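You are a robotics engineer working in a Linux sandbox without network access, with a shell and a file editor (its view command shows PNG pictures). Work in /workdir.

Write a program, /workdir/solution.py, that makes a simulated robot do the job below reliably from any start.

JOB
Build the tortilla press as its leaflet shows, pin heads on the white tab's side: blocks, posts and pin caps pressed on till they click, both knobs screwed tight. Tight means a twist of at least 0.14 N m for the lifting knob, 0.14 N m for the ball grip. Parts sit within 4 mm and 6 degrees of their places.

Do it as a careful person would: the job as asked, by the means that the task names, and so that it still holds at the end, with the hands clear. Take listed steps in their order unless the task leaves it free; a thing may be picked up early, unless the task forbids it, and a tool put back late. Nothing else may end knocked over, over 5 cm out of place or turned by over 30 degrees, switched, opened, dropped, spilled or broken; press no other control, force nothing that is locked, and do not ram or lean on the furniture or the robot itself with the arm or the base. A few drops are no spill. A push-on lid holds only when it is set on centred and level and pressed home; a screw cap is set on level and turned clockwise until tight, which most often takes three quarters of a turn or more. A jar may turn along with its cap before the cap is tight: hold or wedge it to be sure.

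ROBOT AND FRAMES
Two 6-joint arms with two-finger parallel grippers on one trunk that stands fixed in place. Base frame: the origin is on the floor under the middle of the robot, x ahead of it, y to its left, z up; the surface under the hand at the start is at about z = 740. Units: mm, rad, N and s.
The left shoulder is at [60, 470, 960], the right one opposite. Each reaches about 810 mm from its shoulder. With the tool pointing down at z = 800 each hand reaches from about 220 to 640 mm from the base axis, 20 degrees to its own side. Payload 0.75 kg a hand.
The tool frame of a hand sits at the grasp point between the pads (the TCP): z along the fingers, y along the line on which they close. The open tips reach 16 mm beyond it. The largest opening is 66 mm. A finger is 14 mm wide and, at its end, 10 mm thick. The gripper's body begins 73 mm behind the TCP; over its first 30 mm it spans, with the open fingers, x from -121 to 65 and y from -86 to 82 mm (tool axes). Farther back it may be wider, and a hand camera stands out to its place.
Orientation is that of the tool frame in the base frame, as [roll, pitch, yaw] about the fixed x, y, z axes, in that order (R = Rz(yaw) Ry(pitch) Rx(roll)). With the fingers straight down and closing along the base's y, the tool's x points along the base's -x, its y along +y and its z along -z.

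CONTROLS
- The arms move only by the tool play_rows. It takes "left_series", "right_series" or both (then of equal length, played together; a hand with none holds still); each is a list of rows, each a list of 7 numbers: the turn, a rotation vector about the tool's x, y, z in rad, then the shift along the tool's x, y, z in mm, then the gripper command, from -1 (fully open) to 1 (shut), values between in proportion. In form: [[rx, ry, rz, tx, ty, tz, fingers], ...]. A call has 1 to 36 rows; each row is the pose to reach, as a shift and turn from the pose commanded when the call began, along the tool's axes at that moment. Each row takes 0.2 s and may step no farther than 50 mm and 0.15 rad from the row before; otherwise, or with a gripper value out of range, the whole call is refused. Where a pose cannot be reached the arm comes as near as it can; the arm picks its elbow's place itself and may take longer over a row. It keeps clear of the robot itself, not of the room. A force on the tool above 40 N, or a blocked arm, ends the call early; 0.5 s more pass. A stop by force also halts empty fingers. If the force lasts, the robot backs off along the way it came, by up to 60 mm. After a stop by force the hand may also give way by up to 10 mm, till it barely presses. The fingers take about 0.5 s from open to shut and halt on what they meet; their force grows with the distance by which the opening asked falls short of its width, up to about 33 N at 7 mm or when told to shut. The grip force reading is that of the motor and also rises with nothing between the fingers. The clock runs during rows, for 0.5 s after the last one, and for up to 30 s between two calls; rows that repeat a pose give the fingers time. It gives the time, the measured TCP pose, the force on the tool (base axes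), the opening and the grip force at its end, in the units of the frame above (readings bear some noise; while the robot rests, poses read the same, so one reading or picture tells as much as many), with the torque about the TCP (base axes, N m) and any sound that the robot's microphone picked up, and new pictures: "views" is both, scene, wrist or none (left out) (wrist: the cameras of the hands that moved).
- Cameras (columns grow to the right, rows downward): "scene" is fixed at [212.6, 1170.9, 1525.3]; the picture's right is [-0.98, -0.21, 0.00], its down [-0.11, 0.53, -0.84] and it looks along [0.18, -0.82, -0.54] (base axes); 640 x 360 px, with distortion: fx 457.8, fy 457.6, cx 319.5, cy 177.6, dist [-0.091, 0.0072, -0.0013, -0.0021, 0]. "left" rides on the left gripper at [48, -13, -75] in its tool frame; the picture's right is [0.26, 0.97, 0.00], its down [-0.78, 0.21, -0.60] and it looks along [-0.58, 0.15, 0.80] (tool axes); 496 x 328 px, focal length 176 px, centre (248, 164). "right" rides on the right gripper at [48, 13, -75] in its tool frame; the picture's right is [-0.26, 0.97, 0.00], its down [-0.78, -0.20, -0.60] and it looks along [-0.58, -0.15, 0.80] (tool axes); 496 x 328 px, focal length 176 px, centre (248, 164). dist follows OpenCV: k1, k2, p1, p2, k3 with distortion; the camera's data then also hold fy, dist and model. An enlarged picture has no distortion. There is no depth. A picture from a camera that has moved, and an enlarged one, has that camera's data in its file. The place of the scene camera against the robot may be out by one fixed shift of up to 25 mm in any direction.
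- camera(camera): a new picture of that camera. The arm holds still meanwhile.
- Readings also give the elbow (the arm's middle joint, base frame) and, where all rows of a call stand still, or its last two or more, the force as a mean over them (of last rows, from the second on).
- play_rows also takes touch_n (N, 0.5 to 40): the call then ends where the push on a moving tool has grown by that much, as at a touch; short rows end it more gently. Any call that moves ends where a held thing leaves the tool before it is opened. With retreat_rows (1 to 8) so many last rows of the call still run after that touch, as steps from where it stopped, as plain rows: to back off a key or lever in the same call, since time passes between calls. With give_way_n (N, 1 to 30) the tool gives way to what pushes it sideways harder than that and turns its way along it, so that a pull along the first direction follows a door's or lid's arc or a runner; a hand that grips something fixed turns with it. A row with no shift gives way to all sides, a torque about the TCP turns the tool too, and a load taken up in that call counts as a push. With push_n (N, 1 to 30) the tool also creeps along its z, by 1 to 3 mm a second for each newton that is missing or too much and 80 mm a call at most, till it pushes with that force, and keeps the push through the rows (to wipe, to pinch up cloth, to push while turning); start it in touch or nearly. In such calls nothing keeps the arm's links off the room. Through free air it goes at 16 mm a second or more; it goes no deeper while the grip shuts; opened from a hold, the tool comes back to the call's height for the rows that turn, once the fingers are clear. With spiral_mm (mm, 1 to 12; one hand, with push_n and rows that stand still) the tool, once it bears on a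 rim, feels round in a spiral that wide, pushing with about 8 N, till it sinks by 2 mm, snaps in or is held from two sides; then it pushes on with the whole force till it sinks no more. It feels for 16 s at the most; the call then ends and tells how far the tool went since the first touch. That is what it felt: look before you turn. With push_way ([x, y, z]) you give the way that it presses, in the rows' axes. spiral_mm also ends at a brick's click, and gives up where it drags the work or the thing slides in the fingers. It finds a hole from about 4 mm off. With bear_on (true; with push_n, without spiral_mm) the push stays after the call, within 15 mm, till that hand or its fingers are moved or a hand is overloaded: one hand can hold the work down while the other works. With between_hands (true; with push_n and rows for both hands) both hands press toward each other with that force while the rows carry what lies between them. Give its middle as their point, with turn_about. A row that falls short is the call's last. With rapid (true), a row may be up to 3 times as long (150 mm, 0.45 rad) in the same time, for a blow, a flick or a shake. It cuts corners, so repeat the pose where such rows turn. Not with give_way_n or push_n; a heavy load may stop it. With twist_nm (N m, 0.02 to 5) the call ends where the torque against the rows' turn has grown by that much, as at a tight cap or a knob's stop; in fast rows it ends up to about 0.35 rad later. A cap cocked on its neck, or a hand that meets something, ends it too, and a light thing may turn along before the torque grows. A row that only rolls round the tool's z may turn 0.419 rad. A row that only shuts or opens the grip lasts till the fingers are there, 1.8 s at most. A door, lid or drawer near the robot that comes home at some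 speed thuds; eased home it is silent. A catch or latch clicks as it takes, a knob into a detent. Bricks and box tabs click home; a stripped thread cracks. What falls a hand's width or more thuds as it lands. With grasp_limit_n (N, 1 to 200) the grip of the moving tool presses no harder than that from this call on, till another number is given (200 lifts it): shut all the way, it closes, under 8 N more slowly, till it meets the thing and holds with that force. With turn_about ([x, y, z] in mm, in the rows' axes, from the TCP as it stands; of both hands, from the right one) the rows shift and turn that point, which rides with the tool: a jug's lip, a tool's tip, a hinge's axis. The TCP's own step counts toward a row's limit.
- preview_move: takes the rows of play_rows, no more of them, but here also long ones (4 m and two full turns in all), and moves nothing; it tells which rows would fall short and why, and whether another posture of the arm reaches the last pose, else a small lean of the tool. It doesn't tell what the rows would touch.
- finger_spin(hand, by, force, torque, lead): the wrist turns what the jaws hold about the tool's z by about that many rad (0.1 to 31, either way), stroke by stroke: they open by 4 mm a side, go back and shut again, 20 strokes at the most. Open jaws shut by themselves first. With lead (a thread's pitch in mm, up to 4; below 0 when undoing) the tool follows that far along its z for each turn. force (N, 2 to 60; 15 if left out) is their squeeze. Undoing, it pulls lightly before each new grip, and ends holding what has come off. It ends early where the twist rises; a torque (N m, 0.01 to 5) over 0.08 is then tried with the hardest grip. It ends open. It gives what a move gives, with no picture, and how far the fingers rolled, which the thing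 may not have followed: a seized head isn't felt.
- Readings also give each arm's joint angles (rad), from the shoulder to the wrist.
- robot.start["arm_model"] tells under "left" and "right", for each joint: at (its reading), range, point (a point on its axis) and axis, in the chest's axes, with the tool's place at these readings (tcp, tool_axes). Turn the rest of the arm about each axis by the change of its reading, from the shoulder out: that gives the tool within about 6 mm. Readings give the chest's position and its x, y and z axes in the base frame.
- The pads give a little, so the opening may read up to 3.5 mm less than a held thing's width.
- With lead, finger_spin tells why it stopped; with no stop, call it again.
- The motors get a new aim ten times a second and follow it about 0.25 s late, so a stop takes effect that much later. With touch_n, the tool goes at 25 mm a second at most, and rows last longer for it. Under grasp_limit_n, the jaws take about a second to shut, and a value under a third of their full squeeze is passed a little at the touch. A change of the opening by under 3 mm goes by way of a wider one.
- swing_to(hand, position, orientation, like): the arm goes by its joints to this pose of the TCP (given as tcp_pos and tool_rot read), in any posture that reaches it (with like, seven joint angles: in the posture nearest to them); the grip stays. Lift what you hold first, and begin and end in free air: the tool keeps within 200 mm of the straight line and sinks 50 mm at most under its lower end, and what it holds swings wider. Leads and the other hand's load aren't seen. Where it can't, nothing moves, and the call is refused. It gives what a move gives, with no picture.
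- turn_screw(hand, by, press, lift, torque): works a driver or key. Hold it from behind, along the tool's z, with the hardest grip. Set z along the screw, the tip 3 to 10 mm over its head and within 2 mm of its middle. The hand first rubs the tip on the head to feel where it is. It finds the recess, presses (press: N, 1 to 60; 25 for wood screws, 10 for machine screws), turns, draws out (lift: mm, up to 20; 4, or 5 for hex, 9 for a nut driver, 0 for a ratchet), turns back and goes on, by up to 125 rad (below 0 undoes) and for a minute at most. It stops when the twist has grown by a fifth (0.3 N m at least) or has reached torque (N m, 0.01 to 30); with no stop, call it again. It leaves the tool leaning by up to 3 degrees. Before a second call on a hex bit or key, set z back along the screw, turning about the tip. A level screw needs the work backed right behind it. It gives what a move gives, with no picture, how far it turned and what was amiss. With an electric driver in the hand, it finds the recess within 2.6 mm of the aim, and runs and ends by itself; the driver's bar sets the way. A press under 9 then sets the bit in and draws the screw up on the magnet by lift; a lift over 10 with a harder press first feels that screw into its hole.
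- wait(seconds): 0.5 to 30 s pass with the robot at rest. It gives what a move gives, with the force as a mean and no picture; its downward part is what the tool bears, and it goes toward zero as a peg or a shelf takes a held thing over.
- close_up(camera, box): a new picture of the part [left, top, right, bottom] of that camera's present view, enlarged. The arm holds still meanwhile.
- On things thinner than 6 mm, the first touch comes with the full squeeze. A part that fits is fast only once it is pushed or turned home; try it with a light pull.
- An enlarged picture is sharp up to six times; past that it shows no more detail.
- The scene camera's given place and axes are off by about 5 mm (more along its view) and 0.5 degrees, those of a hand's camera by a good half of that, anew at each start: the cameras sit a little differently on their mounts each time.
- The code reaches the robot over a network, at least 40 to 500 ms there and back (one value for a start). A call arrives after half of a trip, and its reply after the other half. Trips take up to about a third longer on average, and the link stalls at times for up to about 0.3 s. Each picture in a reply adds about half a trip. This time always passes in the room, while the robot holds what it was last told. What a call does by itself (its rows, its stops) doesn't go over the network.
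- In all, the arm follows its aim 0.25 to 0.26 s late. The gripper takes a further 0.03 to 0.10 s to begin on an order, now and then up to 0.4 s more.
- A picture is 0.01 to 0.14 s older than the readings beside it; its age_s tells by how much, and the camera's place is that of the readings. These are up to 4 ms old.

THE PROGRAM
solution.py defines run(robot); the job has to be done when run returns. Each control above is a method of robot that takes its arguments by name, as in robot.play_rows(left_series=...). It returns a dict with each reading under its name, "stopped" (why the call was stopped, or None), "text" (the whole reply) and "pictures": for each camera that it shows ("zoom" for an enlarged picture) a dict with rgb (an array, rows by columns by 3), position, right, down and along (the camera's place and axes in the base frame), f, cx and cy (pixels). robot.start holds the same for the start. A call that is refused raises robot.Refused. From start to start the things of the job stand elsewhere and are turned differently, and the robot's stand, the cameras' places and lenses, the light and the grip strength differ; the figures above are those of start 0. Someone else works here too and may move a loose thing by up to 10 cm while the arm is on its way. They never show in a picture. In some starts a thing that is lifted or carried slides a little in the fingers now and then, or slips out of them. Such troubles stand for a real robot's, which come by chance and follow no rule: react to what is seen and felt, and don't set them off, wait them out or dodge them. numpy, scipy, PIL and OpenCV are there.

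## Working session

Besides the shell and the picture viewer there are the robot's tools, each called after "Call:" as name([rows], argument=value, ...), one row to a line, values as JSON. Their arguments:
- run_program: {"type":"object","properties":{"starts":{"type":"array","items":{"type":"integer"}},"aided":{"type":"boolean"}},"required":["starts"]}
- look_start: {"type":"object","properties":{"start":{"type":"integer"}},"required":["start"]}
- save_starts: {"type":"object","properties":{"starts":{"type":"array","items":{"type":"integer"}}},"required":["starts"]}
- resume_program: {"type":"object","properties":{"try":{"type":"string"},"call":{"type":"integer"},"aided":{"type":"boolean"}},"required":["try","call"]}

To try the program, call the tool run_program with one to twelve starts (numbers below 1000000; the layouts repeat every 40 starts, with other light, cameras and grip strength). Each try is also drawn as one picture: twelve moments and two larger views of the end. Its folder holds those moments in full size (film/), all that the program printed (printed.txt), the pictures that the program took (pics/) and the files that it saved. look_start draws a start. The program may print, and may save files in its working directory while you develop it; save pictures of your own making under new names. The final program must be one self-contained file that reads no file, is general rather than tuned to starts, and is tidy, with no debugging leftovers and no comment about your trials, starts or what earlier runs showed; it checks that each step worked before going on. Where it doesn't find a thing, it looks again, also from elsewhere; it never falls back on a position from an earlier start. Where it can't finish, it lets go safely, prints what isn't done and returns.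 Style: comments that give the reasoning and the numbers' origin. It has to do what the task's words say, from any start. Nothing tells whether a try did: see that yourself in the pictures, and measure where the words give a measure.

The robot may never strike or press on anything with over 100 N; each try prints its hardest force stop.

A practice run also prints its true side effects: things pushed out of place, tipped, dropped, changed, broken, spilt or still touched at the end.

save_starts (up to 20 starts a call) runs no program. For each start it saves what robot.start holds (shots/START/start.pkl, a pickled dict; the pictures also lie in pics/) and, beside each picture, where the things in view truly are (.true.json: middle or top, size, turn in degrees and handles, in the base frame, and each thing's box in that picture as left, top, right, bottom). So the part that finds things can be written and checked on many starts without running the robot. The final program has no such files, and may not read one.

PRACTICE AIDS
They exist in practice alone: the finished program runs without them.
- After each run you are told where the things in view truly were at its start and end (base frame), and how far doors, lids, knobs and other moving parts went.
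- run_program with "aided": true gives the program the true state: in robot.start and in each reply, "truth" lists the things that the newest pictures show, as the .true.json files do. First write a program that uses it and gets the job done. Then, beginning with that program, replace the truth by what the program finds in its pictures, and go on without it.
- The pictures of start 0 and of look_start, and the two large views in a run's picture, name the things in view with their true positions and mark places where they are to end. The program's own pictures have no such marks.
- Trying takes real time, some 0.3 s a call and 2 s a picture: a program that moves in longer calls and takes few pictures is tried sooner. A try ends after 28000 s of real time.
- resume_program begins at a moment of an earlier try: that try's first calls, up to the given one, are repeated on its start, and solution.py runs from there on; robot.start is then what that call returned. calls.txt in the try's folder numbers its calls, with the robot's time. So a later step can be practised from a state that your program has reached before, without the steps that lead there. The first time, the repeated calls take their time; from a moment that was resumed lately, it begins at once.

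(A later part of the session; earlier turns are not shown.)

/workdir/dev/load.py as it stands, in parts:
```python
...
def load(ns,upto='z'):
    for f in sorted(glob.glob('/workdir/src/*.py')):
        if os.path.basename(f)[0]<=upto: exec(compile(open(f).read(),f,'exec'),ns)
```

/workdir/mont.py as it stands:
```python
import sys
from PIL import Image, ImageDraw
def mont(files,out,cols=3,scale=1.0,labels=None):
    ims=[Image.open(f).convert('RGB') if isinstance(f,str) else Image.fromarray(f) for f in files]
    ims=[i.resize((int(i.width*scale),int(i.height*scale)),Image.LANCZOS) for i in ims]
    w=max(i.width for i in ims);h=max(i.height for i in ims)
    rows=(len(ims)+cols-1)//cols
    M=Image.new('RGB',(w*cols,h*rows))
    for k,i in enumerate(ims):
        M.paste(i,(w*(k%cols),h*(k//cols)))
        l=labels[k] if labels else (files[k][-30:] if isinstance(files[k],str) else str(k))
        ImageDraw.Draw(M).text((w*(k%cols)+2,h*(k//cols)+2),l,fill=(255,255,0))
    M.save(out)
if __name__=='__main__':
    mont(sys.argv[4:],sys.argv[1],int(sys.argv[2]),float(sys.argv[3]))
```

```bash
cd /workdir; cat tr.sh; for s in 3 7; do echo == $s; awk '/step screw the lift/{f=1} f' runs/029_start$s/trace.txt | cut -c1-220 | grep -v "fingers left\|fingers right" | awk '/enter/{f=1} f' | head -120; done
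```

```text
#!/bin/bash
# compact trace: tr.sh run first last  (F=1: all fits)
awk -v a=${2:-0} -v b=${3:-99999} '$1>=a && $1<=b' runs/$1/trace.txt | { if [ -z "$F" ]; then grep -Ev "fit .* ok sup .* sur [0-2]\.|  = |pick |line_up|let_go|fetch |leave "; else cat; fi; } | sed -E 's/^ *([0-9]+) +[0-9.]+ /\1 /; s/ sd \[.*//; s/ trim \[[^]]*\]//; s/\]z\[[^]]*\]/]/g; s/ True//; s/ +/ /g; s/\[ /[/g; s/ \]/]/g; s/\. / /g; s/\.\]/]/g; s/\.0([],])/\1/g; s/, \{\}//g; s/, /,/g' | cut -c1-${W:-200}
== 3
 405  608.8 enter  Fitting 6
 406  612.3    > play_rows {} stops so far: 1, the hardest at 52 N
 407  614.6    > play_rows {} stops so far: 1, the hardest at 52 N
 408  616.9    > play_rows {} stops so far: 1, the hardest at 52 N
 409  619.2    > play_rows {} stops so far: 1, the hardest at 52 N
 409  619.2  close_in left [354.2  63.9 820.6]z[-0.01  0.01 -1.  ] True 1.3/0.7/0.2 0.9/-1.0/0.4 1.3/0.0/0.1 1.0/-1.3/0.3 [ 0.9 -0.4  1.3] trim [-1.  7.  4.  6.  3. -4.] F [-2.3  3.5  1.1]
 410  620.8     truth plate [411.0, 115.0, 783.0] -92.0 0 [764.0, 802.0]
 410  620.8     truth long pin [412.0, 192.0, 772.0] 87.0 90 [762.0, 783.0]
 410  620.8    > play_rows {} stops so far: 1, the hardest at 52 N
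 410  620.8  glide left [354.1  63.9 811.6]z[-0.01  0.01 -1.  ] True left [ 0.8  0.4 -2. ] F [ 0.7 -2.2  4.2] miss [-0.9 -0.   7. ] turn [-0.1  0.  -0. ]
 411  620.8  fit plate ok sup 0.62 sur 1.7 n 343 d [0.4 0.6 0.2] [-0.2  0.   0.7] sd [0.07 0.07 0.09] [0.1 0.1 0.1]
 412  620.8  fit knob ok sup 0.58 sur 1.3 n 167 d [-0.1 -0.4  0.2] [-1.9  0.3 -0.1] sd [0.11 0.2  0.28] [0.6 0.4 0.8]
 413  623.4    truth plate [412.0, 115.0, 783.0] -91.0 0 [764.0, 802.0]
 413  623.4    truth post [424.0, 8.0, 795.0] 87.0 0 [762.0, 827.0]
 413  623.4   > play_rows {} stops so far: 1, the hardest at 52 N
 413  623.4 glide left [355.   62.3 811.4]z[-0.02  0.04 -1.  ] True left [ 0.5 -0.1 -1.3] F [-6.7 10.5  2.7] miss [-0.9  0.3  6.3] turn [-0.2  0.  -0.4]
 413  623.4 screw  left
 413  623.4  let_go  left knob20 9
 414  624.9     > play_rows {} stops so far: 1, the hardest at 52 N
 414  624.9   roll q6 -0.395 cmd -0.392 twist -0.03 gap 32.3 z 811.8 F [-5.78  8.8   1.57]
 415  626.2    > play_rows {'grasp_limit_n': 200} stops so far: 1, the hardest at 52 N
 415  626.2  roll q6 -0.395 cmd -0.392 twist -0.06 gap 32.3 z 811.9 F [-5.13  7.91  1.01]
 416  627.7    > play_rows {} stops so far: 1, the hardest at 52 N
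 416  627.7  roll q6 1.101 cmd 1.108 twist -0.01 gap 32.3 z 811.7 F [-1.7  2.2  1.2]
 417  630.1     truth plate [412.0, 116.0, 783.0] -92.0 0 [764.0, 802.0]
 417  630.1     truth knob [359.0, 62.0, 798.0] 30.0 0 [788.0, 808.0]
 417  630.1    > play_rows {'grasp_limit_n': 10} stops so far: 1, the hardest at 52 N
 417  630.1  roll q6 1.105 cmd 1.108 twist -0.01 gap 23.8 z 811.6 F [-1.64  2.08  1.56]
 418  634.0     truth knob [358.0, 62.0, 798.0] -96.0 0 [788.0, 808.0]
 418  634.0    > play_rows {'twist_nm': 0.1} stops so far: 1, the hardest at 52 N
 418  634.0  roll q6 -1.082 cmd -1.092 twist 0.05 gap 23.8 z 811.6 F [-3.4  3.6  1. ]
 419  635.5    > play_rows {'grasp_limit_n': 200} stops so far: 1, the hardest at 52 N
 419  635.5  roll q6 -1.089 cmd -1.092 twist 0.02 gap 31.7 z 811.7 F [-4.5   6.65 -0.01]
 420  637.4    > play_rows {} stops so far: 1, the hardest at 52 N
 420  637.4  roll q6 1.106 cmd 1.108 twist 0.02 gap 31.7 z 811.8 F [-0.2  1.7  1.4]
 421  639.9    > play_rows {'grasp_limit_n': 10} stops so far: 1, the hardest at 52 N
 421  639.9  roll q6 1.108 cmd 1.108 twist 0.0 gap 24.0 z 811.8 F [-4.8   6.54  0.45]
 422  643.4    > play_rows {'twist_nm': 0.1} stops so far: 1, the hardest at 52 N
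 422  643.4  roll q6 -1.083 cmd -1.092 twist 0.1 gap 23.9 z 811.6 F [ 0.3 -0.4  1.3]
 423  644.7     truth knob [359.0, 62.0, 797.0] 138.0 0 [787.0, 807.0]
 423  644.7    > play_rows {'grasp_limit_n': 200} stops so far: 1, the hardest at 52 N
 423  644.7  roll q6 -1.088 cmd -1.092 twist 0.03 gap 31.8 z 811.6 F [-1.08  1.75  0.44]
 424  646.6    > play_rows {} stops so far: 1, the hardest at 52 N
 424  646.6  roll q6 1.098 cmd 1.108 twist -0.01 gap 31.8 z 811.6 F [-1.2  1.1  1.5]
 425  648.9    > play_rows {'grasp_limit_n': 10} stops so far: 1, the hardest at 52 N
 425  648.9  roll q6 1.105 cmd 1.108 twist 0.05 gap 24.5 z 811.6 F [-4.5   6.38  0.41]
 426  652.4    > play_rows {'twist_nm': 0.1} stops so far: 1, the hardest at 52 N
 426  652.4  roll q6 -1.084 cmd -1.092 twist 0.06 gap 24.5 z 811.4 F [ 0.3 -0.5  0.1]
 427  653.7     truth knob [359.0, 61.0, 797.0] 13.0 0 [787.0, 807.0]
 427  653.7    > play_rows {'grasp_limit_n': 200} stops so far: 1, the hardest at 52 N
 427  653.7  roll q6 -1.09 cmd -1.092 twist -0.01 gap 32.7 z 811.3 F [-1.05  1.51  0.87]
 428  655.6    > play_rows {} stops so far: 1, the hardest at 52 N
 428  655.6  roll q6 1.103 cmd 1.108 twist -0.01 gap 32.7 z 811.2 F [-1.   1.7  1.1]
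 429  657.9    > play_rows {'grasp_limit_n': 10} stops so far: 1, the hardest at 52 N
 429  657.9  roll q6 1.109 cmd 1.108 twist 0.04 gap 25.1 z 811.3 F [-1.55  2.1   0.55]
 430  661.5     truth plate [413.0, 116.0, 783.0] -91.0 0 [764.0, 802.0]
 430  661.5    > play_rows {'twist_nm': 0.1} stops so far: 1, the hardest at 52 N
 430  661.5  roll q6 -1.083 cmd -1.092 twist 0.04 gap 25.0 z 810.9 F [ 1.9 -3.3  1.1]
 431  663.0    > play_rows {'grasp_limit_n': 200} stops so far: 1, the hardest at 52 N
 431  663.0  roll q6 -1.088 cmd -1.092 twist -0.0 gap 32.4 z 810.7 F [ 2.26 -3.37  1.03]
 432  665.0    > play_rows {} stops so far: 1, the hardest at 52 N
 432  665.0  roll q6 1.104 cmd 1.108 twist 0.0 gap 32.4 z 810.6 F [-1.8  2.9  0.6]
 433  667.5    > play_rows {'grasp_limit_n': 10} stops so far: 1, the hardest at 52 N
 433  667.5  roll q6 1.113 cmd 1.108 twist -0.01 gap 24.3 z 810.9 F [-3.91  5.72  0.26]
 434  671.2     truth knob [359.0, 61.0, 796.0] 124.0 0 [786.0, 806.0]
 434  671.2    > play_rows {'twist_nm': 0.1} stops so far: 1, the hardest at 52 N
 434  671.2  roll q6 -1.081 cmd -1.092 twist 0.08 gap 24.3 z 810.4 F [ 2.6 -3.   0.8]
 435  672.7    > play_rows {'grasp_limit_n': 200} stops so far: 1, the hardest at 52 N
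 435  672.7  roll q6 -1.091 cmd -1.092 twist -0.01 gap 32.3 z 810.3 F [ 1.95 -3.2   0.6 ]
 436  674.6    > play_rows {} stops so far: 1, the hardest at 52 N
 436  674.6  roll q6 1.102 cmd 1.108 twist -0.04 gap 32.3 z 810.2 F [ 1.3 -1.3  0.1]
 437  677.0     truth knob [359.0, 62.0, 796.0] 123.0 0 [786.0, 806.0]
 437  677.0    > play_rows {'grasp_limit_n': 10} stops so far: 1, the hardest at 52 N
 437  677.0  roll q6 1.11 cmd 1.108 twist -0.06 gap 24.3 z 810.2 F [-0.97  1.85 -0.01]
 438  679.7    > play_rows {'twist_nm': 0.1} stops so far: 1, the hardest at 52 N
 438  679.7  roll q6 -1.081 cmd -1.092 twist 0.05 gap 24.2 z 809.5 F [-0.8  0.4 -1. ]
 439  681.2    > play_rows {'grasp_limit_n': 200} stops so far: 1, the hardest at 52 N
 439  681.2  roll q6 -1.089 cmd -1.092 twist 0.01 gap 32.1 z 809.6 F [-1.64  2.21 -0.4 ]
 440  683.2    > play_rows {} stops so far: 1, the hardest at 52 N
 440  683.2  roll q6 1.101 cmd 1.108 twist 0.0 gap 32.1 z 809.6 F [-0.2 -0.2  0. ]
 441  685.5    > play_rows {'grasp_limit_n': 10} stops so far: 1, the hardest at 52 N
 441  685.5  roll q6 1.11 cmd 1.108 twist 0.0 gap 24.4 z 809.5 F [-0.72  1.22  0.24]
 442  689.4    > play_rows {'twist_nm': 0.1} stops so far: 1, the hardest at 52 N
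 442  689.4  roll q6 -1.081 cmd -1.092 twist 0.07 gap 24.1 z 809.4 F [-3.2  3.2  0.7]
 443  690.9    > play_rows {'grasp_limit_n': 200} stops so far: 1, the hardest at 52 N
 443  690.9  roll q6 -1.087 cmd -1.092 twist 0.01 gap 31.9 z 809.2 F [ 1.56 -1.93  0.71]
 444  692.8    > play_rows {} stops so far: 1, the hardest at 52 N
 444  692.8  roll q6 1.102 cmd 1.108 twist -0.01 gap 31.9 z 809.3 F [ 2.  -4.   0.3]
 445  695.1    > play_rows {'grasp_limit_n': 10} stops so far: 1, the hardest at 52 N
 445  695.1  roll q6 1.106 cmd 1.108 twist -0.0 gap 24.6 z 808.8 F [-0.02 -0.17  0.39]
 446  698.6     truth plate [412.0, 116.0, 784.0] -92.0 1 [764.0, 804.0]
 446  698.6     truth long pin [412.0, 192.0, 773.0] 87.0 90 [762.0, 783.0]
 446  698.6     truth knob [359.0, 62.0, 797.0] 105.0 1 [786.0, 807.0]
 446  698.6    > play_rows {'twist_nm': 0.1} stops so far: 1, the hardest at 52 N
 446  698.6  roll q6 -1.08 cmd -1.092 twist 0.1 gap 24.5 z 810.2 F [-3.5  5.2 -0.5]
 447  700.1     truth knob [358.0, 62.0, 795.0] 105.0 0 [785.0, 805.0]
 447  700.1    > play_rows {'grasp_limit_n': 200} stops so far: 1, the hardest at 52 N
 447  700.1  roll q6 -1.085 cmd -1.092 twist 0.05 gap 32.4 z 809.2 F [ 2.27 -3.31  1.11]
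 448  702.1    > play_rows {} stops so far: 1, the hardest at 52 N
 448  702.1  roll q6 1.105 cmd 1.108 twist -0.01 gap 32.5 z 810.0 F [-3.8  5.   1.2]
 449  704.4     truth knob [359.0, 61.0, 795.0] 106.0 0 [785.0, 805.0]
 449  704.4    > play_rows {'grasp_limit_n': 10} stops so far: 1, the hardest at 52 N
 449  704.4  roll q6 1.11 cmd 1.108 twist 0.04 gap 24.4 z 809.6 F [ 1.38 -2.17  1.22]
 450  707.9     truth knob [358.0, 61.0, 795.0] -16.0 0 [785.0, 805.0]
 450  707.9    > play_rows {'twist_nm': 0.1} stops so far: 1, the hardest at 52 N
 450  707.9  roll q6 -1.076 cmd -1.092 twist 0.07 gap 24.1 z 810.0 F [-2.8  3.7  1. ]
 451  709.4    > play_rows {'grasp_limit_n': 200} stops so far: 1, the hardest at 52 N
 451  709.4  roll q6 -1.088 cmd -1.092 twist -0.01 gap 32.3 z 809.8 F [ 1.93 -2.3   0.3 ]
 452  711.3    > play_rows {} stops so far: 1, the hardest at 52 N
 452  711.3  roll q6 1.105 cmd 1.108 twist -0.01 gap 32.3 z 810.2 F [ 2.5 -3.3  1.2]
 453  713.6    > play_rows {'grasp_limit_n': 10} stops so far: 1, the hardest at 52 N
 453  713.6  roll q6 1.108 cmd 1.108 twist 0.01 gap 24.0 z 809.3 F [0.25 0.02 0.09]
 454  716.7     truth knob [358.0, 62.0, 796.0] -140.0 1 [785.0, 806.0]
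 454  716.7    > play_rows {'twist_nm': 0.1} stops so far: 1, the hardest at 52 N
 454  716.7  roll q6 -1.077 cmd -1.092 twist 0.09 gap 23.9 z 809.4 F [-4.9  7.7  0.2]
 455  718.0    > play_rows {'grasp_limit_n': 200} stops so far: 1, the hardest at 52 N
 455  718.0  roll q6 -1.083 cmd -1.092 twist -0.0 gap 32.4 z 809.5 F [-1.82  2.82  0.19]
 456  719.9    > play_rows {} stops so far: 1, the hardest at 52 N
 456  719.9  roll q6 1.101 cmd 1.108 twist 0.03 gap 32.4 z 809.6 F [-2.5  2.   0.2]
 457  722.2    > play_rows {'grasp_limit_n': 10} stops so far: 1, the hardest at 52 N
== 7
 383  561.5 enter  Fitting 6
 384  565.1  close_in left [380.4  66.1 821.8]z[-0.07  0.02 -1.  ] True 0.5/0.7/0.2 [-0.4 -0.2 -0.7] trim [-1. -1. -5. -3.  7.  2.] F [ 0.6 -0.8  2.1]
 385  566.8     truth plate [427.0, 127.0, 783.0] -85.0 0 [764.0, 802.0]
 385  566.8  glide left [380.4  66.1 812.8]z[-0.07  0.02 -1.  ] True left [-0.7  0.8 -3.8] F [ 2.8 -3.  11.4] miss [-0.8  0.7  8.8] turn [0.1 0.  0.2]
 386  568.3  glide left [380.4  66.1 811.8]z[-0.07  0.02 -1.  ] True left [-0.8  0.9 -4.8] F [-1.   1.7 10.4] miss [-0.9  0.9  8.8] turn [0.3 0.1 0.3]
 387  568.3     truth block [391.0, 202.0, 775.0] -88.0 1 [762.0, 788.0]
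 387  568.3  fit plate ok sup 0.56 sur 1.4 n 382 d [ 0.2  0.8 -0. ] [0.  0.2 0.5] sd [0.08 0.07 0.11] [0.1 0.1 0.1]
 388  568.3  fit knob ok sup 0.48 sur 1.8 n 162 d [ 0.7 -0.2 -0. ] [-0.7 -2.7 -0. ] sd [0.19 0.11 0.28] [0.4 0.6 0.8]
 389  571.2     truth block [391.0, 202.0, 775.0] -89.0 0 [762.0, 788.0]
 389  571.2  glide left [381.2  65.6 823.9]z[-0.02 -0.   -1.  ] True left [-1.1 -0.5  0.2] F [  9.1 -10.4  -2.7] miss [-0.9 -0.8 15.8] turn [-0.1 -0.2 -0.1]
 390  571.2  fit plate ok sup 0.55 sur 2.6 n 400 d [-0.4 -0.5 -0.2] [-0.   0.  -0.2] sd [0.07 0.07 0.11] [0.1 0.1 0.1]
 391  571.2  fit knob ok sup 0.52 sur 0.3 n 163 d [ 0.1 -0.   0.1] [-0.  -0.2 -0.1] sd [0.19 0.11 0.27] [0.4 0.6 0.8]
 392  574.7  close_in left [380.5  66.4 821.8]z[-0.02 -0.   -1.  ] True 0.9/0.7/0.2 [ 0.7  0.6 -0.7] trim [-2.  1. -7. -2.  8. -0.] F [ 0.9 -1.7  3. ]
 393  576.5  glide left [380.5  66.5 812.8]z[-0.02 -0.   -1.  ] True left [ 0.7  0.5 -3.2] F [-5.2  4.6  6.2] miss [1.1 0.1 8.2] turn [-0.  -0.1 -0.1]
 394  577.8     truth disc [404.0, 111.0, 770.0] -91.0 0 [759.0, 781.0]
 394  577.8  glide left [380.5  66.5 811.8]z[-0.02 -0.   -1.  ] True left [ 0.6  0.6 -4.1] F [-5.9  6.4  9.6] miss [1.  0.2 8.1] turn [-0.1 -0.  -0. ]
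 395  577.8  fit plate ok sup 0.56 sur 1.2 n 393 d [0.1 0.6 0.1] [0.1 0.1 0.2] sd [0.08 0.07 0.11] [0.1 0.1 0.1]
 396  577.8  fit knob ok sup 0.48 sur 1.2 n 162 d [-0.4  0.1 -0. ] [ 0.5  1.8 -0. ] sd [0.19 0.11 0.28] [0.4 0.6 0.8]
 397  580.5  glide left [381.5  66.  823.8]z[-0.05  0.01 -1.  ] True left [ 2.9 -1.2  3.5] F [-6.3  8.4  0. ] miss [ 3.8 -1.3 12.5] turn [-0.4 -0.5 -0.2]
 398  580.5  fit plate FAIL sup 0.50 sur 4.1 n 400 d [-0.3 -1.1 -0.2] [-0.3  0.  -0.2] sd [0.08 0.07 0.11] [0.1 0.1 0.1]
 399  580.5  fit plate ok sup 0.57 sur 1.1 n 343 d [-0.3 -1.4 -0.3] [-0.  -0.  -1.1] sd [0.09 0.08 0.12] [0.1 0.1 0.1]
 400  580.5  fit knob ok sup 0.50 sur 0.8 n 163 d [-0.2  0.1 -0.1] [ 0.4  1.  -0. ] sd [0.18 0.11 0.28] [0.4 0.6 0.8]
 403  589.5  close_in left [379.9  67.  821.9]z[-0.06  0.02 -1.  ] True 1.0/-0.8/0.1 0.9/0.0/0.3 0.5/0.1/0.2 [-0.3 -0.3 -0.1] trim [-3. -0. -6. -1.  6. -1.] F [ 2.1 -3.5  5.6]
 404  591.2     truth plate [426.0, 126.0, 783.0] -86.0 0 [764.0, 803.0]
 404  591.2     truth long pin [418.0, 202.0, 772.0] 91.0 90 [762.0, 783.0]
 404  591.2  glide left [379.9  67.  812.9]z[-0.06  0.02 -1.  ] True left [-1.9  1.1 -8.6] F [-2.6  2.8 13. ] miss [-2.3  0.4 13.6] turn [ 0.4  0.5 -0.2]
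 405  593.0  glide left [379.9  67.  811.9]z[-0.06  0.02 -1.  ] True left [-2.8  1.7 -9.3] F [-1.1  1.3 13.2] miss [-3.3  0.9 13.3] turn [ 0.5  0.6 -0.1]
 406  593.0  fit plate ok sup 0.55 sur 0.7 n 392 d [ 0.3  0.3 -0.1] [0.  0.  0.4] sd [0.08 0.07 0.11] [0.1 0.1 0.1]
 407  593.0  fit knob ok sup 0.51 sur 1.9 n 162 d [ 0.7 -0.2  0.2] [-0.6 -2.9  0. ] sd [0.2  0.11 0.27] [0.4 0.6 0.8]
 408  595.9  glide left [380.   66.6 823.7]z[-0.02  0.   -1.  ] True left [-2.7 -1.7  0.5] F [ 9.2 -9.7 -3. ] miss [-2.2 -2.7 15.5] turn [-0.1 -0.2  0. ]
 409  595.9  fit plate ok sup 0.54 sur 0.9 n 400 d [-0.  -0.1 -0. ] [ 0.  -0.   0.1] sd [0.07 0.06 0.1 ] [0.1 0.1 0.1]
 410  595.9  fit knob ok sup 0.52 sur 0.5 n 163 d [0.1 0.  0. ] [-0.  -0.5 -0.1] sd [0.19 0.11 0.27] [0.4 0.6 0.8]
 412  602.0  close_in left [379.9  66.6 821.7]z[-0.01  0.   -1.  ] True 1.3/0.1/0.2 0.6/-0.3/0.1 [0.6 0.2 0.3] trim [-2. -2. -2. -1.  2. -1.] F [-1.   0.4  3.3]
 413  603.7  glide left [379.9  66.6 812.7]z[-0.01  0.   -1.  ] True left [ 0.3  0.5 -3.2] F [ 0.4 -1.2 11.3] miss [0.2 0.1 8.2] turn [ 0.1  0.1 -0. ]
 414  605.1     truth plate [427.0, 126.0, 783.0] -85.0 0 [764.0, 802.0]
 414  605.1  glide left [379.9  66.6 811.7]z[-0.01  0.   -1.  ] True left [ 0.1  0.7 -4. ] F [ 2.3 -2.3 13. ] miss [-0.1  0.3  8. ] turn [ 0.2  0.2 -0. ]
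 415  605.1  fit plate ok sup 0.55 sur 1.5 n 393 d [0.2 1.3 0. ] [0.1 0.1 0.6] sd [0.08 0.07 0.11] [0.1 0.1 0.1]
 416  605.1     truth block [391.0, 202.0, 775.0] -88.0 1 [762.0, 788.0]
 416  605.1  fit knob ok sup 0.49 sur 1.0 n 165 d [-0.3  0.   0.1] [ 0.3  1.5 -0.1] sd [0.19 0.11 0.27] [0.4 0.6 0.8]
 417  607.9     truth block [391.0, 202.0, 775.0] -89.0 0 [762.0, 788.0]
 417  607.9  glide left [381.9  65.7 823.6]z[-0.03  0.01 -1.  ] True left [ 2.  -0.6  3.7] F [-6.5  7.1  0.4] miss [ 2.2 -0.8 12.3] turn [-0.3 -0.2 -0.3]
 418  607.9  fit plate ok sup 0.55 sur 4.1 n 400 d [-0.1 -0.9 -0.1] [-0.  -0.  -0.3] sd [0.07 0.07 0.1 ] [0.1 0.1 0.1]
 419  607.9  fit knob ok sup 0.47 sur 0.7 n 169 d [-0.2  0.1 -0.1] [ 0.4  1.  -0. ] sd [0.19 0.11 0.28] [0.4 0.6 0.8]
 422  616.2  close_in left [381.5  66.5 821.7]z[-0.05  0.02 -1.  ] True 0.9/0.8/0.3 1.5/-0.4/0.1 0.6/-0.4/0.3 [ 0.5 -0.2  0.4] trim [-2.  1. -6. -0.  5. -2.] F [-1.6  1.4  2.5]
 423  618.0  glide left [381.5  66.5 812.7]z[-0.05  0.02 -1.  ] True left [ 1.   0.9 -3. ] F [ 1.  -2.4 10. ] miss [0.9 0.1 8. ] turn [-0.1 -0.  -0.3]
 424  619.3  glide left [381.5  66.5 811.7]z[-0.05  0.02 -1.  ] True left [ 0.9  1.  -3.9] F [ 0.  -0.9 10.5] miss [0.7 0.2 7.9] turn [ 0.   0.1 -0.2]
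 425  619.3  fit plate ok sup 0.55 sur 0.8 n 382 d [-0.   0.7 -0. ] [0.  0.1 0.3] sd [0.08 0.07 0.11] [0.1 0.1 0.1]
 426  619.3  fit knob ok sup 0.46 sur 1.0 n 164 d [-0.3  0.1  0.1] [ 0.4  1.5 -0. ] sd [0.19 0.11 0.28] [0.4 0.6 0.8]
 427  622.2  glide left [382.7  66.1 823.5]z[-0.07  0.03 -1.  ] True left [ 2.4 -0.3  3.2] F [-6.8  7.6 -0.5] miss [ 2.5 -1.  12.8] turn [-0.4 -0.1 -0.4]
 428  622.2  fit plate ok sup 0.52 sur 3.0 n 397 d [-0.2 -0.7 -0.4] [-0.2  0.  -0.1] sd [0.08 0.07 0.11] [0.1 0.1 0.1]
 429  622.2  fit knob ok sup 0.45 sur 0.7 n 163 d [-0.2  0.1  0. ] [ 0.3  0.9 -0.1] sd [0.18 0.11 0.29] [0.4 0.6 0.8]
 430  625.8  close_in left [383.1  66.6 821.5]z[-0.09  0.04 -1.  ] True 0.6/0.2/0.3 [ 0.   0.6 -0.2] trim [-2. -0. -4. -3.  3.  2.] F [-1.2  0.7  4.8]
 431  627.5  glide left [383.   66.7 812.5]z[-0.09  0.04 -1.  ] True left [-1.7  1.7 -8.3] F [-4.3  5.5 12.9] miss [-2.5  0.  13.3] turn [ 0.4  0.3 -0. ]
 432  629.2  glide left [383.   66.7 811.5]z[-0.09  0.04 -1.  ] True left [-3.1  2.4 -8.9] F [-4.9  6.2 14.3] miss [-4.2  0.5 12.9] turn [0.5 0.8 0.1]
 433  629.2  fit plate ok sup 0.53 sur 0.6 n 389 d [ 0.  0. -0.] [-0.   0.1 -0.3] sd [0.08 0.07 0.11] [0.1 0.1 0.1]
 434  629.2  fit knob ok sup 0.54 sur 3.0 n 165 d [ 1.1 -0.3  0.2] [-1.2 -4.6 -0. ] sd [0.18 0.11 0.27] [0.4 0.6 0.8]
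 435  632.3  glide left [382.1  67.1 823.3]z[-0.01  0.01 -1.  ] True left [-3.4 -2.1  1.9] F [  8.2 -10.4  -4.2] miss [-3.5 -4.3 14.1] turn [-0.2 -0.1  0.2]
 436  632.3  fit plate ok sup 0.54 sur 1.4 n 400 d [-0.3 -0.3 -0. ] [ 0.  -0.  -0.1] sd [0.07 0.06 0.1 ] [0.1 0.1 0.1]
 437  632.3  fit knob ok sup 0.51 sur 0.9 n 164 d [ 0.3 -0.1  0.1] [-0.3 -1.2 -0.1] sd [0.2  0.11 0.27] [0.4 0.5 0.8]
 440  640.6  close_in left [381.8  67.3 821.2]z[ 0.01 -0.   -1.  ] True 1.5/0.1/0.2 1.6/0.3/0.2 0.3/-0.1/0.3 [-0.2  0.3  0.1] trim [-0.  1. -6. -1.  6.  4.] F [ 3.3 -4.3  7.7]
 441  642.3  glide left [381.7  67.3 812.2]z[ 0.01 -0.   -1.  ] True left [-0.6  0.7 -8.7] F [-3.7  4.4 15.1] miss [-1.4 -0.8 13.7] turn [ 0.3  0.4 -0. ]
 442  644.0  glide left [381.7  67.3 811.2]z[ 0.01 -0.   -1.  ] True left [-1.1  1.5 -9.4] F [-0.3  2.3 14.8] miss [-2.1 -0.1 13.5] turn [0.5 0.7 0.3]
 443  644.0  fit plate ok sup 0.54 sur 1.3 n 400 d [0.3 0.4 0.1] [0.2 0.1 0.2] sd [0.08 0.07 0.11] [0.1 0.1 0.1]
 444  644.0  fit knob ok sup 0.54 sur 0.1 n 163 d [ 0.  0. -0.] [-0.  -0.2 -0. ] sd [0.19 0.11 0.26] [0.4 0.5 0.9]
 445  646.6  glide left [382.1  66.8 823.2]z[ 0.01 -0.   -1.  ] True left [ 0.2 -0.   2.2] F [0.5 0.2 3.4] miss [-0.4 -1.4 13.8] turn [0.1 0.1 0.1]
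 446  646.6  fit plate ok sup 0.52 sur 5.0 n 400 d [-0.3 -0.8 -0.2] [-0.1  0.  -0.3] sd [0.07 0.06 0.09] [0.1 0.1 0.1]
 447  646.6  fit knob ok sup 0.51 sur 0.1 n 163 d [-0.  0. -0.] [ 0.  0. -0.] sd [0.2  0.11 0.27] [0.4 0.5 0.9]
 448  650.3  close_in left [381.1  67.2 821.2]z[ 0.01 -0.   -1.  ] True 0.2/0.1/0.2 [-0.1  0.1 -0.1] trim [-0. -0. -2. -2.  3.  6.] F [-4.2  4.   3.1]
 449  652.0     truth disc [404.0, 110.0, 770.0] -90.0 0 [759.0, 781.0]
 449  652.0  glide left [381.1  67.3 812.2]z[ 0.01 -0.   -1.  ] True left [-1.4  1.7 -8.8] F [-0.2 -0.6 13.8] miss [-1.8 -0.  13.8] turn [0.3 0.4 0.3]
 450  653.8  glide left [381.1  67.3 811.2]z[ 0.01 -0.   -1.  ] True left [-2.8  2.7 -8.8] F [ 3.  -4.2 15.1] miss [-3.6  0.9 12.9] turn [0.7 0.9 0.4]
 451  653.8  fit plate ok sup 0.53 sur 0.9 n 400 d [ 0.4 -0.1 -0.1] [ 0.1  0.  -0.1] sd [0.08 0.07 0.11] [0.1 0.1 0.1]
 452  653.8  fit knob ok sup 0.53 sur 2.0 n 164 d [ 0.8 -0.2  0.3] [-0.7 -2.9 -0. ] sd [0.21 0.11 0.25] [0.4 0.6 0.9]
 453  656.6  glide left [380.5  67.  822.9]z[ 0.06 -0.02 -1.  ] True left [-1.8 -2.   0.6] F [  7.6 -10.2  -3.4] miss [-1.3 -3.9 15.4] turn [-0.1 -0.3  0.6]
 454  656.6  fit plate ok sup 0.52 sur 2.1 n 400 d [-0.5  0.2 -0.2] [ 0.1 -0.1 -0. ] sd [0.07 0.06 0.1 ] [0.1 0.1 0.1]
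 455  656.6  fit knob ok sup 0.52 sur 0.3 n 163 d [ 0.1 -0.   0.1] [-0.1 -0.5  0. ] sd [0.21 0.11 0.25] [0.4 0.6 0.9]
 457  662.6  close_in left [380.5  67.3 820.8]z[ 0.07 -0.03 -1.  ] True 1.2/-1.3/0.2 0.8/1.1/0.1 [-0.8  0.  -1.1] trim [-1. -0. -5. -3.  7.  5.] F [ 0.6 -2.5  3.2]
 458  664.3  glide left [380.5  67.3 811.8]z[ 0.07 -0.03 -1.  ] True left [-2.6  1.9 -8.7] F [ 1.2 -1.7 14.8] miss [-3.2  0.1 13.7] turn [ 0.5  0.7 -0.2]
 459  666.1  glide left [380.5  67.3 810.8]z[ 0.07 -0.03 -1.  ] True left [-3.3  2.7 -9.5] F [-1.8  3.2 12.8] miss [-4.2  0.8 13.5] turn [0.6 0.9 0.1]
 460  666.1  fit plate ok sup 0.51 sur 1.1 n 400 d [ 0.1 -0.5  0.3] [ 0.1  0.1 -0.2] sd [0.08 0.07 0.11] [0.1 0.1 0.1]
 461  666.1  fit knob ok sup 0.50 sur 1.3 n 169 d [ 0.5 -0.2  0. ] [-0.6 -2.  -0.1] sd [0.22 0.1  0.24] [0.4 0.6 0.9]
 462  668.9  glide left [379.5  67.3 822.8]z[ 0.1  -0.04 -0.99] True left [-2.  -1.3  1.4] F [ 8.3 -9.7 -2.3] miss [-1.6 -3.2 14.6] turn [-0.2 -0.4  0.3]
 463  668.9  fit plate ok sup 0.51 sur 1.5 n 400 d [ 0.   0.1 -0.3] [-0.  -0.1  0. ] sd [0.07 0.06 0.09] [0.1 0.1 0.1]
 464  668.9  fit knob ok sup 0.54 sur 0.3 n 169 d [ 0.1 -0.   0.1] [-0.1 -0.4  0. ] sd [0.21 0.1  0.24] [0.4 0.6 0.9]
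 465  672.5  close_in left [379.6  67.4 820.7]z[ 0.1  -0.05 -0.99] True 0.6/0.3/0.3 [-0.5  0.3 -0.3] trim [-1. -1. -1. -2.  4.  0.] F [-0.4  0.   4.5]
 466  674.3  glide left [379.6  67.5 811.7]z[ 0.1  -0.05 -0.99] True left [-1.8  2.  -8.6] F [-0.3 -0.7 13.3] miss [-2.4  0.2 13.6] turn [0.3 0.6 0.2]
 467  676.0  glide left [379.6  67.5 810.7]z[ 0.1  -0.05 -0.99] True left [-2.9  2.7 -9. ] F [-0.5  0.2 14.3] miss [-3.8  0.8 13. ] turn [0.6 1.  0. ]
 468  676.0  fit plate FAIL sup 0.50 sur 1.0 n 400 d [0.  0.3 0.2] [0.  0.1 0.2] sd [0.08 0.07 0.1 ] [0.1 0.1 0.1]
 469  676.0  fit plate FAIL sup 0.50 sur 0.8 n 400 d [-0.1  0.2  0.2] [0.  0.1 0.2] sd [0.08 0.07 0.11] [0.1 0.1 0.1]
 470  676.0  fit plate ok sup 0.52 sur 0.9 n 388 d [-0.2  0.2  0.2] [0.1 0.1 0.2] sd [0.1  0.08 0.12] [0.1 0.1 0.1]
 471  676.0  fit knob ok sup 0.48 sur 2.0 n 168 d [ 0.5 -0.2 -0.1] [-0.8 -2.9  0. ] sd [0.22 0.1  0.23] [0.4 0.6 0.9]
 472  680.2  glide left [379.2  67.7 822.7]z[ 0.15 -0.07 -0.99] True left [-1.7 -2.5  1.2] F [ 7.3 -9.8 -3.5] miss [-1.1 -4.4 14.8] turn [-0.3 -0.1  0.2]
 473  680.2  fit plate ok sup 0.50 sur 1.5 n 400 d [-0.1 -0.1 -0.3] [-0.1 -0.1 -0.1] sd [0.07 0.07 0.09] [0.1 0.1 0.1]
 474  680.2  fit knob ok sup 0.48 sur 0.4 n 167 d [ 0.1 -0.1  0. ] [-0.1 -0.4 -0. ] sd [0.23 0.1  0.23] [0.4 0.6 0.9]
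 476  686.1  close_in left [379.1  67.8 820.7]z[ 0.16 -0.07 -0.98] True 1.0/0.5/0.1 0.2/-0.3/0.3 [-0.   0.2  0.3] trim [-1.  0. -3. -2.  4.  2.] F [ 0.  -1.3  4. ]
 477  687.9  glide left [379.1  67.8 811.7]z[ 0.16 -0.07 -0.98] True left [-2.   2.1 -8.1] F [-1.9  2.3 14.2] miss [-2.8  0.3 13.1] turn [ 0.5  1.1 -0.1]
 478  689.6  glide left [379.1  67.8 810.7]z[ 0.16 -0.07 -0.98] True left [-2.6  2.6 -9.2] F [ 0.5 -2.  15.7] miss [-3.6  0.8 13.2] turn [0.7 1.2 0. ]
 479  689.6  fit plate FAIL sup 0.49 sur 0.9 n 400 d [0.  0.3 0.1] [0.  0.1 0.2] sd [0.08 0.07 0.1 ] [0.1 0.1 0.1]
 480  689.6  fit plate FAIL sup 0.47 sur 0.8 n 400 d [0.  0.3 0.1] [0.  0.1 0.2] sd [0.09 0.08 0.11] [0.1 0.1 0.1]
 481  689.6  fit plate FAIL sup 0.49 sur 0.7 n 400 d [-0.   0.4  0.1] [0.  0.1 0.3] sd [0.1  0.08 0.11] [0.1 0.1 0.1]
 481  689.6  !! Trouble('the plate is not where it was')
 481  689.6 Traceback (most recent call last):
  File "/workdir/dev/harness.py", line 76, in g
    try: r=f(self,*a,**k)
           ~^^^^^^^^^^^^^
  File "/workdir/src/h_skills.py", line 168, in enter
    self.see_work(arm, fitting.host, touched=True)
    ~~~~~~~~~~~~~^^^^^^^^^^^^^^^^^^^^^^^^^^^^^^^^^
  File "/workdir/src/h_skills.py", line 134, in see_work
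    raise Trouble(f"the {host.kind} is not where it was", lost=host.root)
prog.Trouble: the plate is not where it was
```

```bash
cd /workdir; ls runs/029_start7/ov | sed -n '/038[0-9]/p'; python3 mont.py /tmp/m.png 2 1.0 runs/029_start7/ov/0387_plate.jpg runs/029_start7/ov/0388_knob.jpg runs/029_start3/ov/0411_plate.jpg runs/029_start3/ov/0412_knob.jpg; python3 -c "
import json
for t in json.load(open('shots/7/pics/000_scene.true.json'))['things']: print(t['name'],t['size'],t['foot_top_z'])"
```

```text
0380_knob.jpg
0382_plate.jpg
0383_knob.jpg
0387_plate.jpg
0388_knob.jpg
press base [230.0, 150.0, 32.0] [740.0, 772.0]
pressing disc [128.0, 160.0, 22.0] [740.0, 762.0]
top plate [170.0, 140.0, 38.0] [740.0, 778.0]
press lever [225.0, 20.0, 32.0] [740.0, 772.0]
long pin [17.0, 17.0, 98.0] [748.0, 768.0]
short pin [17.0, 17.0, 76.0] [748.0, 768.0]
hinge block [40.0, 16.0, 26.0] [740.0, 766.0]
hinge block [40.0, 16.0, 26.0] [740.0, 766.0]
lever post [40.0, 16.0, 65.0] [740.0, 805.0]
lever post [40.0, 16.0, 65.0] [740.0, 805.0]
pin cap [16.0, 16.0, 15.0] [749.0, 765.0]
pin cap [16.0, 16.0, 15.0] [749.0, 765.0]
lifting knob [25.0, 25.0, 20.0] [740.0, 760.0]
ball grip [30.0, 30.0, 39.0] [740.0, 779.0]
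pin rest [136.0, 110.0, 17.0] [740.0, 757.0]
```

View /tmp/m.png

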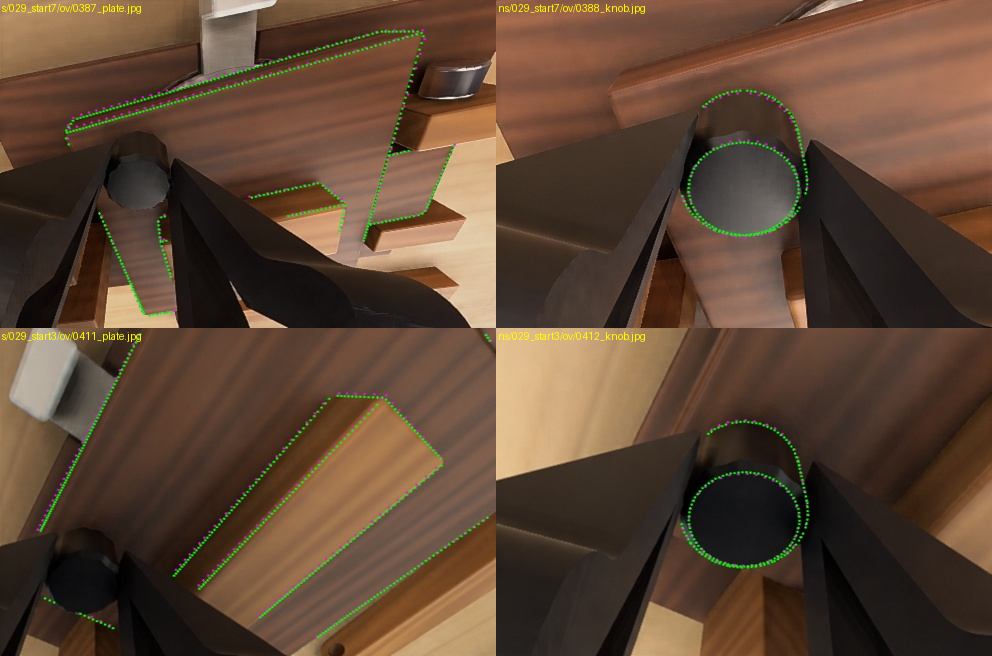

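```bash
cd /workdir; for s in 7 3 5; do echo == $s; n=$(grep -n "step screw the lift" runs/029_start$s/trace.txt | head -1 | awk '{print $2}'); m=$(awk '/step screw the lift/{f=1} f&&/enter/{print $1; exit}' runs/029_start$s/trace.txt); F=1 W=170 ./tr.sh 029_start$s $n $((m+4)) | grep -v "stops so"; done
```

```text
== 7
344 #### step screw the lifting knob on
344 plan knob20 right width 24.5 0.0/0 > 0.0/0 [320 -40 740] False cpu 1.8
344 grasp knob20 Hold
344 travel left [330 440 1010]
345 travel right [361 -113 817]
347 fit knob ok sup 0.60 sur 3.0 n 197 d [-1.1 -1.2 3] [-0.1 -0.1 -0]
348 close_in right [361.7 -114.2 785.4] 0.3/0.5/0.3 [-0.3 -0 -0.5] F [0.7 1.7 3.8]
349 fit knob ok sup 0.64 sur 1.4 n 193 d [-0.2 -0.3 0.8] [-0.1 -0.2 -0]
351 close_in right [361.8 -114.4 785.5] 1.8/0.8/0.2 1.0/-0.7/0.2 [1 0 0.7] F [-0.3 -0.8 1.4]
352 glide right [361.8 -114.4 762.5] left [1.7 0.6 1] F [-1.1 -1.5 2.8] 
353 truth knob [360,-112,750] 83.0 0 [740,760]
353 fingers right 0 gap 24.2
354 glide right [361.1 -114.2 791.2] left [3.8 3.3 3.6] F [-0.1 -0.7 -5.8] 
355 fit knob ok sup 0.60 sur 1.3 n 171 d [0.9 0.2 0.2] [-0.4 -2.2 -0]
355 set_down right [320 -40 740]
355 travel right [320.1 -40.2 785.5]
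357 fit knob ok sup 0.60 sur 0.5 n 171 d [0.1 -0 -0.1] [-0.2 -0.2 -0]
358 close_in right [320.1 -40.3 768.6] 1.3/-0.6/0.3 [1.1 0.5 0.6] F [0.9 -0.4 2.5]
359 glide right [320.1 -40.3 759.6] left [1.1 0.1 -3.2] F [-0.4 -2.1 7] 
359 let_go right room=12
360 truth knob [319,-39,750] -1.0 0 [740,760]
360 fingers right 36.2 gap 35.9
361 glide right [318.6 -40.9 815.4] left [1.7 -1.3 -0.3] F [-0.2 -0.7 -5] 
362 fit knob ok sup 0.60 sur 1.8 n 192 d [0.4 0.4 1.5] [-0.2 -1.5 0.1]
362 plan knob20 left width 24.5 0.1/1 > 1.0/0 [368.6 68.5 783.7] cpu 1.2
362 grasp knob20 Hold
362 travel right [330 -440 1010]
363 travel left [318.7 -39.7 820.5]
365 fit knob ok sup 0.64 sur 1.7 n 194 d [2.4 0.4 -0.5] [0 -0 -0.1]
367 close_in left [319.8 -39.6 788.2] 3.5/3.7/0.8 1.7/0.4/0.2 [1 -1.4 -0.4] F [-0.4 1.5 2.1]
368 fit knob ok sup 0.63 sur 0.7 n 191 d [0.4 -0.1 -0.2] [-0.1 0 -0.3]
372 close_in left [320 -39.6 788.1] 1.4/-0.4/0.2 1.7/-1.1/0.2 1.4/-3.3/0.4 0.5/-0.9/0.3 [-0.3 0.4 0.9] F [-5 10 1.3]
373 glide left [320 -39.6 765.1] left [-0.2 1.1 -3.1] F [-0.7 0.1 2.2] 
374 fingers left 0 gap 23.2
375 glide left [320.3 -40.7 797.8] left [-0 -0 -1.4] F [1.1 -1.2 -5.2] 
376 fit knob ok sup 0.71 sur 1.9 n 163 d [-0.6 0.5 0.3] [0.3 3.3 0]
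376 line_up Fitting
376 travel left [368.9 68.8 852]
378 fit plate FAIL sup 0.36 sur 7.2 n 370 d [-1.6 7.1 0] [0.8 0 1.8]
379 fit plate ok sup 0.54 sur 3.0 n 313 d [-1.8 8.2 -1.3] [0.1 0.2 4.6]
380 fit knob ok sup 0.56 sur 0.4 n 162 d [0 0.1 -0.1] [0 0.2 -0]
381 close_in left [380.3 66.2 826.9] 1.9/0.8/0.5 [-1.3 1.4 -0.8] F [1.1 -1.5 3.5]
382 fit plate ok sup 0.55 sur 0.5 n 400 d [0 0.1 -0] [-0.1 0.1 0]
383 fit knob ok sup 0.51 sur 0.2 n 162 d [0 -0 0.1] [-0 0.1 -0]
383 enter Fitting 6
384 close_in left [380.4 66.1 821.8] 0.5/0.7/0.2 [-0.4 -0.2 -0.7] F [0.6 -0.8 2.1]
385 truth plate [427,127,783] -85.0 0 [764,802]
385 glide left [380.4 66.1 812.8] left [-0.7 0.8 -3.8] F [2.8 -3 11.4] miss [-0.8 0.7 8.8] turn [0.1 0 0.2]
386 glide left [380.4 66.1 811.8] left [-0.8 0.9 -4.8] F [-1 1.7 10.4] miss [-0.9 0.9 8.8] turn [0.3 0.1 0.3]
387 truth block [391,202,775] -88.0 1 [762,788]
387 fit plate ok sup 0.56 sur 1.4 n 382 d [0.2 0.8 -0] [0 0.2 0.5]
== 3
365 #### step screw the lifting knob on
365 plan knob20 left width 24.5 0.2/24 > 0.2/24 [370 260 740] False cpu 2.1
365 grasp knob20 Hold
365 travel left [297.5 -108.8 818.5]
367 fit knob ok sup 0.61 sur 1.9 n 204 d [-1.6 -0.6 1.7] [0.1 -0.1 0.4]
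368 close_in left [296.3 -108 786.7] 1.4/2.6/0.5 [-1.3 0.4 -2.6] F [0.5 -0.4 3]
369 fit knob ok sup 0.64 sur 0.9 n 191 d [-0.1 -0.1 -0.2] [0.1 -0.2 -0.1]
370 close_in left [296.1 -107.8 786.7] 0.1/1.0/0.3 [-0.1 0.1 -1] F [-0.3 1.4 2.1]
371 glide left [296.1 -107.8 763.7] left [2.7 -2.1 2.5] F [-2.2 8.1 3.1] 
372 truth knob [300,-113,750] -52.0 0 [740,761]
372 fingers left 0 gap 23.8
373 glide left [293.6 -106.9 791.3] left [3 -0.1 -1.1] F [4.8 -15.8 -4.9] 
374 fit knob ok sup 0.80 sur 2.0 n 142 d [2.3 -0.1 -0.4] [-0.1 -1.7 0]
374 set_down left [370 260 740]
374 travel left [364.3 254.3 786.7]
376 fit knob ok sup 0.75 sur 0.4 n 145 d [0.1 0 -0.1] [0.1 -0.4 0.1]
378 truth post [386,10,795] 87.0 0 [762,827]
382 truth plate [411,116,783] -93.0 0 [764,802]
384 close_in left [364.3 254.4 769.8] 3.1/4.2/0.5 3.7/3.7/0.6 3.9/3.9/0.5 3.4/3.8/0.6 3.1/3.7/0.9 3.1/3.6/0.6 3.1/3.7/0.6 3.2/3.4/0.7 [-1.8 2.7 -3.4] F [-9.2 3.7 34.3]
385 glide left [364.3 254.4 760.8] False left [-1.8 2.9 -13.2] F [-2.3 1.7 6] 
385 let_go left room=12
386 truth knob [374,255,750] 47.0 0 [740,760]
386 fingers left 35.8 gap 35.9
387 glide left [365.9 251.8 829.2] left [0.2 -2.6 4.2] F [-0.6 0.7 -5] 
388 fit knob FAIL sup 0.16 sur 1.5 n 194 d [1.2 0.9 1.4] [0 0.3 0.3]
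388 plan knob20 left width 24.5 0.0/1 > 1.0/0 [353 61.5 783.6] cpu 1.2
388 grasp knob20 Hold
388 travel left [371.8 257.1 829.2]
390 fit knob ok sup 0.63 sur 4.9 n 188 d [-1 1.4 -7] [-1.1 0.3 0.8]
393 close_in left [370.4 257.6 792] 2.7/-7.9/1.0 4.2/-3.4/0.7 0.9/-0.6/0.3 [0.9 -0.1 0.6] F [1.1 -2.1 3.1]
394 fit knob ok sup 0.70 sur 2.8 n 190 d [-0.1 -0.3 -2.2] [0 -0 -0.4]
395 close_in left [370.4 257.5 790.8] 0.3/-0.4/0.2 [0.2 -0.2 0.4] F [0.4 -0.6 3.8]
396 glide left [370.4 257.5 767.8] left [0.9 -0.9 1] F [0.8 -0.5 3.3] 
397 truth knob [375,255,750] 47.0 0 [740,760]
397 fingers left 0 gap 23.3
398 glide left [369.9 258.5 796.7] left [1.6 -1.4 1.4] F [3.2 -3.2 -6.6] 
399 fit knob ok sup 0.64 sur 2.3 n 164 d [-0.5 -0.4 -1.7] [-0.6 0.1 -0.1]
399 line_up Fitting
399 travel left [353.2 63.1 850.1]
401 fit plate ok sup 0.66 sur 4.2 n 400 d [-1.2 0.6 -1] [-1 0.1 -0.3]
402 fit knob ok sup 0.61 sur 0.6 n 165 d [-0.1 -0 -0.2] [0.2 -0.1 -0]
403 close_in left [354.2 63.8 825.3] 0.4/0.4/0.3 [-0.3 0.2 -0.4] F [1.2 -0.4 2.6]
404 fit plate ok sup 0.67 sur 2.0 n 390 d [-0 -0.3 -0.1] [-0.3 -0 -0.1]
405 fit knob ok sup 0.60 sur 0.6 n 164 d [-0.1 -0.1 -0.3] [-0 0.1 -0]
405 enter Fitting 6
409 close_in left [354.2 63.9 820.6] 1.3/0.7/0.2 0.9/-1.0/0.4 1.3/0.0/0.1 1.0/-1.3/0.3 [0.9 -0.4 1.3] F [-2.3 3.5 1.1]
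== 5
307 #### step screw the lifting knob on
307 plan knob20 left width 24.5 0.3/24 > 0.2/24 [370 285 740] False cpu 2.3
307 grasp knob20 Hold
307 travel left [352 -51.5 818.5]
309 fit knob ok sup 0.71 sur 1.5 n 199 d [0.2 -0 1.3] [0 -0.2 0.3]
310 close_in left [351.9 -51.6 786.7] 0.5/3.6/0.5 [0.2 0.5 -3.6] F [0.8 -0.6 3.3]
311 fit knob ok sup 0.66 sur 1.2 n 191 d [-0.2 0.2 0.1] [-0.1 -0.3 0]
312 close_in left [351.6 -51.7 786.7] 0.5/-0.2/0.1 [0.4 0.3 0.2] F [1.4 -4.3 2.3]
313 glide left [351.6 -51.7 763.7] left [1.2 -0.5 0.1] F [0.5 1.4 3] 
314 truth knob [357,-51,750] 37.0 0 [740,760]
314 fingers left 0 gap 23.4
315 glide left [351.4 -51.1 793.3] left [1.2 -1.9 3.7] F [2.5 -5.4 -6.1] 
316 fit knob ok sup 0.66 sur 2.2 n 137 d [2 -1.3 -0.5] [-1 -2 0.1]
316 set_down left [370 285 740]
316 travel left [365.8 281.1 788.8]
318 fit knob ok sup 0.79 sur 0.7 n 140 d [0.2 -0.1 -0.2] [0.2 0.1 -0]
319 close_in left [365.6 280.9 772] 2.0/-1.7/0.5 [-1.7 -1.1 1.7] F [1.5 -1.7 3.2]
320 glide left [365.6 280.9 763] left [-1.2 -1.6 -2.6] F [-3 2.1 12.5] 
320 let_go left room=12
321 fingers left 35.4 gap 35.8
322 glide left [365.3 282 816.8] left [-0.6 0.3 0.2] F [0.1 0.2 -5.5] 
323 fit knob ok sup 0.75 sur 2.0 n 200 d [-1.9 0.2 0.9] [-0.7 -1.4 0.2]
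323 plan knob20 left width 24.5 0.0/2 > 1.0/0 [344.4 76.4 783.4] cpu 0.4
323 grasp knob20 Hold
323 travel left [370.1 284.6 819.4]
325 fit knob ok sup 0.64 sur 1.5 n 193 d [-0.8 -0.4 0.9] [0.1 0.2 0.2]
326 close_in left [370.5 284.4 788] 0.7/-0.0/0.3 [-0.6 0.4 0] F [2.5 -1.1 3.9]
327 fit knob ok sup 0.70 sur 0.9 n 191 d [0.1 -0.4 0.2] [0.1 -0.1 -0.1]
328 close_in left [370.7 284.4 788] 0.9/0.5/0.4 [-0.6 0.7 -0.5] F [1.6 -0.5 2.5]
329 glide left [370.7 284.4 765] left [1.2 -0.3 -0.1] F [1.9 -1.3 3.4] 
330 truth knob [368,286,750] 75.0 0 [740,760]
330 fingers left 0 gap 23.7
331 glide left [368.9 285.5 793.6] left [3.2 -1.5 1.6] F [0.9 -1.3 -6.6] 
332 fit knob ok sup 0.65 sur 1.2 n 169 d [0.4 -0.4 -0.4] [0.1 -0.5 0]
332 line_up Fitting
332 travel left [344.7 76.8 848.3]
334 fit plate ok sup 0.51 sur 3.6 n 400 d [-0.2 2.1 -1] [-0.7 0 0.5]
335 fit knob ok sup 0.58 sur 0.3 n 170 d [-0.1 -0 0] [0 -0.1 0]
336 close_in left [346.9 76.4 823.3] 0.7/0.9/0.4 [0.4 0.6 -0.9] F [0.4 -0.8 2.9]
337 fit plate ok sup 0.56 sur 1.4 n 400 d [-0.3 0.1 -0] [-0.2 -0 -0]
338 fit knob ok sup 0.58 sur 0.2 n 170 d [0.1 -0 -0.1] [0 -0.1 -0]
338 enter Fitting 6
342 close_in left [346.9 76.6 818.4] 2.1/-0.8/0.4 1.5/1.3/0.2 1.9/-0.6/0.6 1.4/0.4/0.3 [-0.4 1.3 -0.4] F [0.1 0 2.9]
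```

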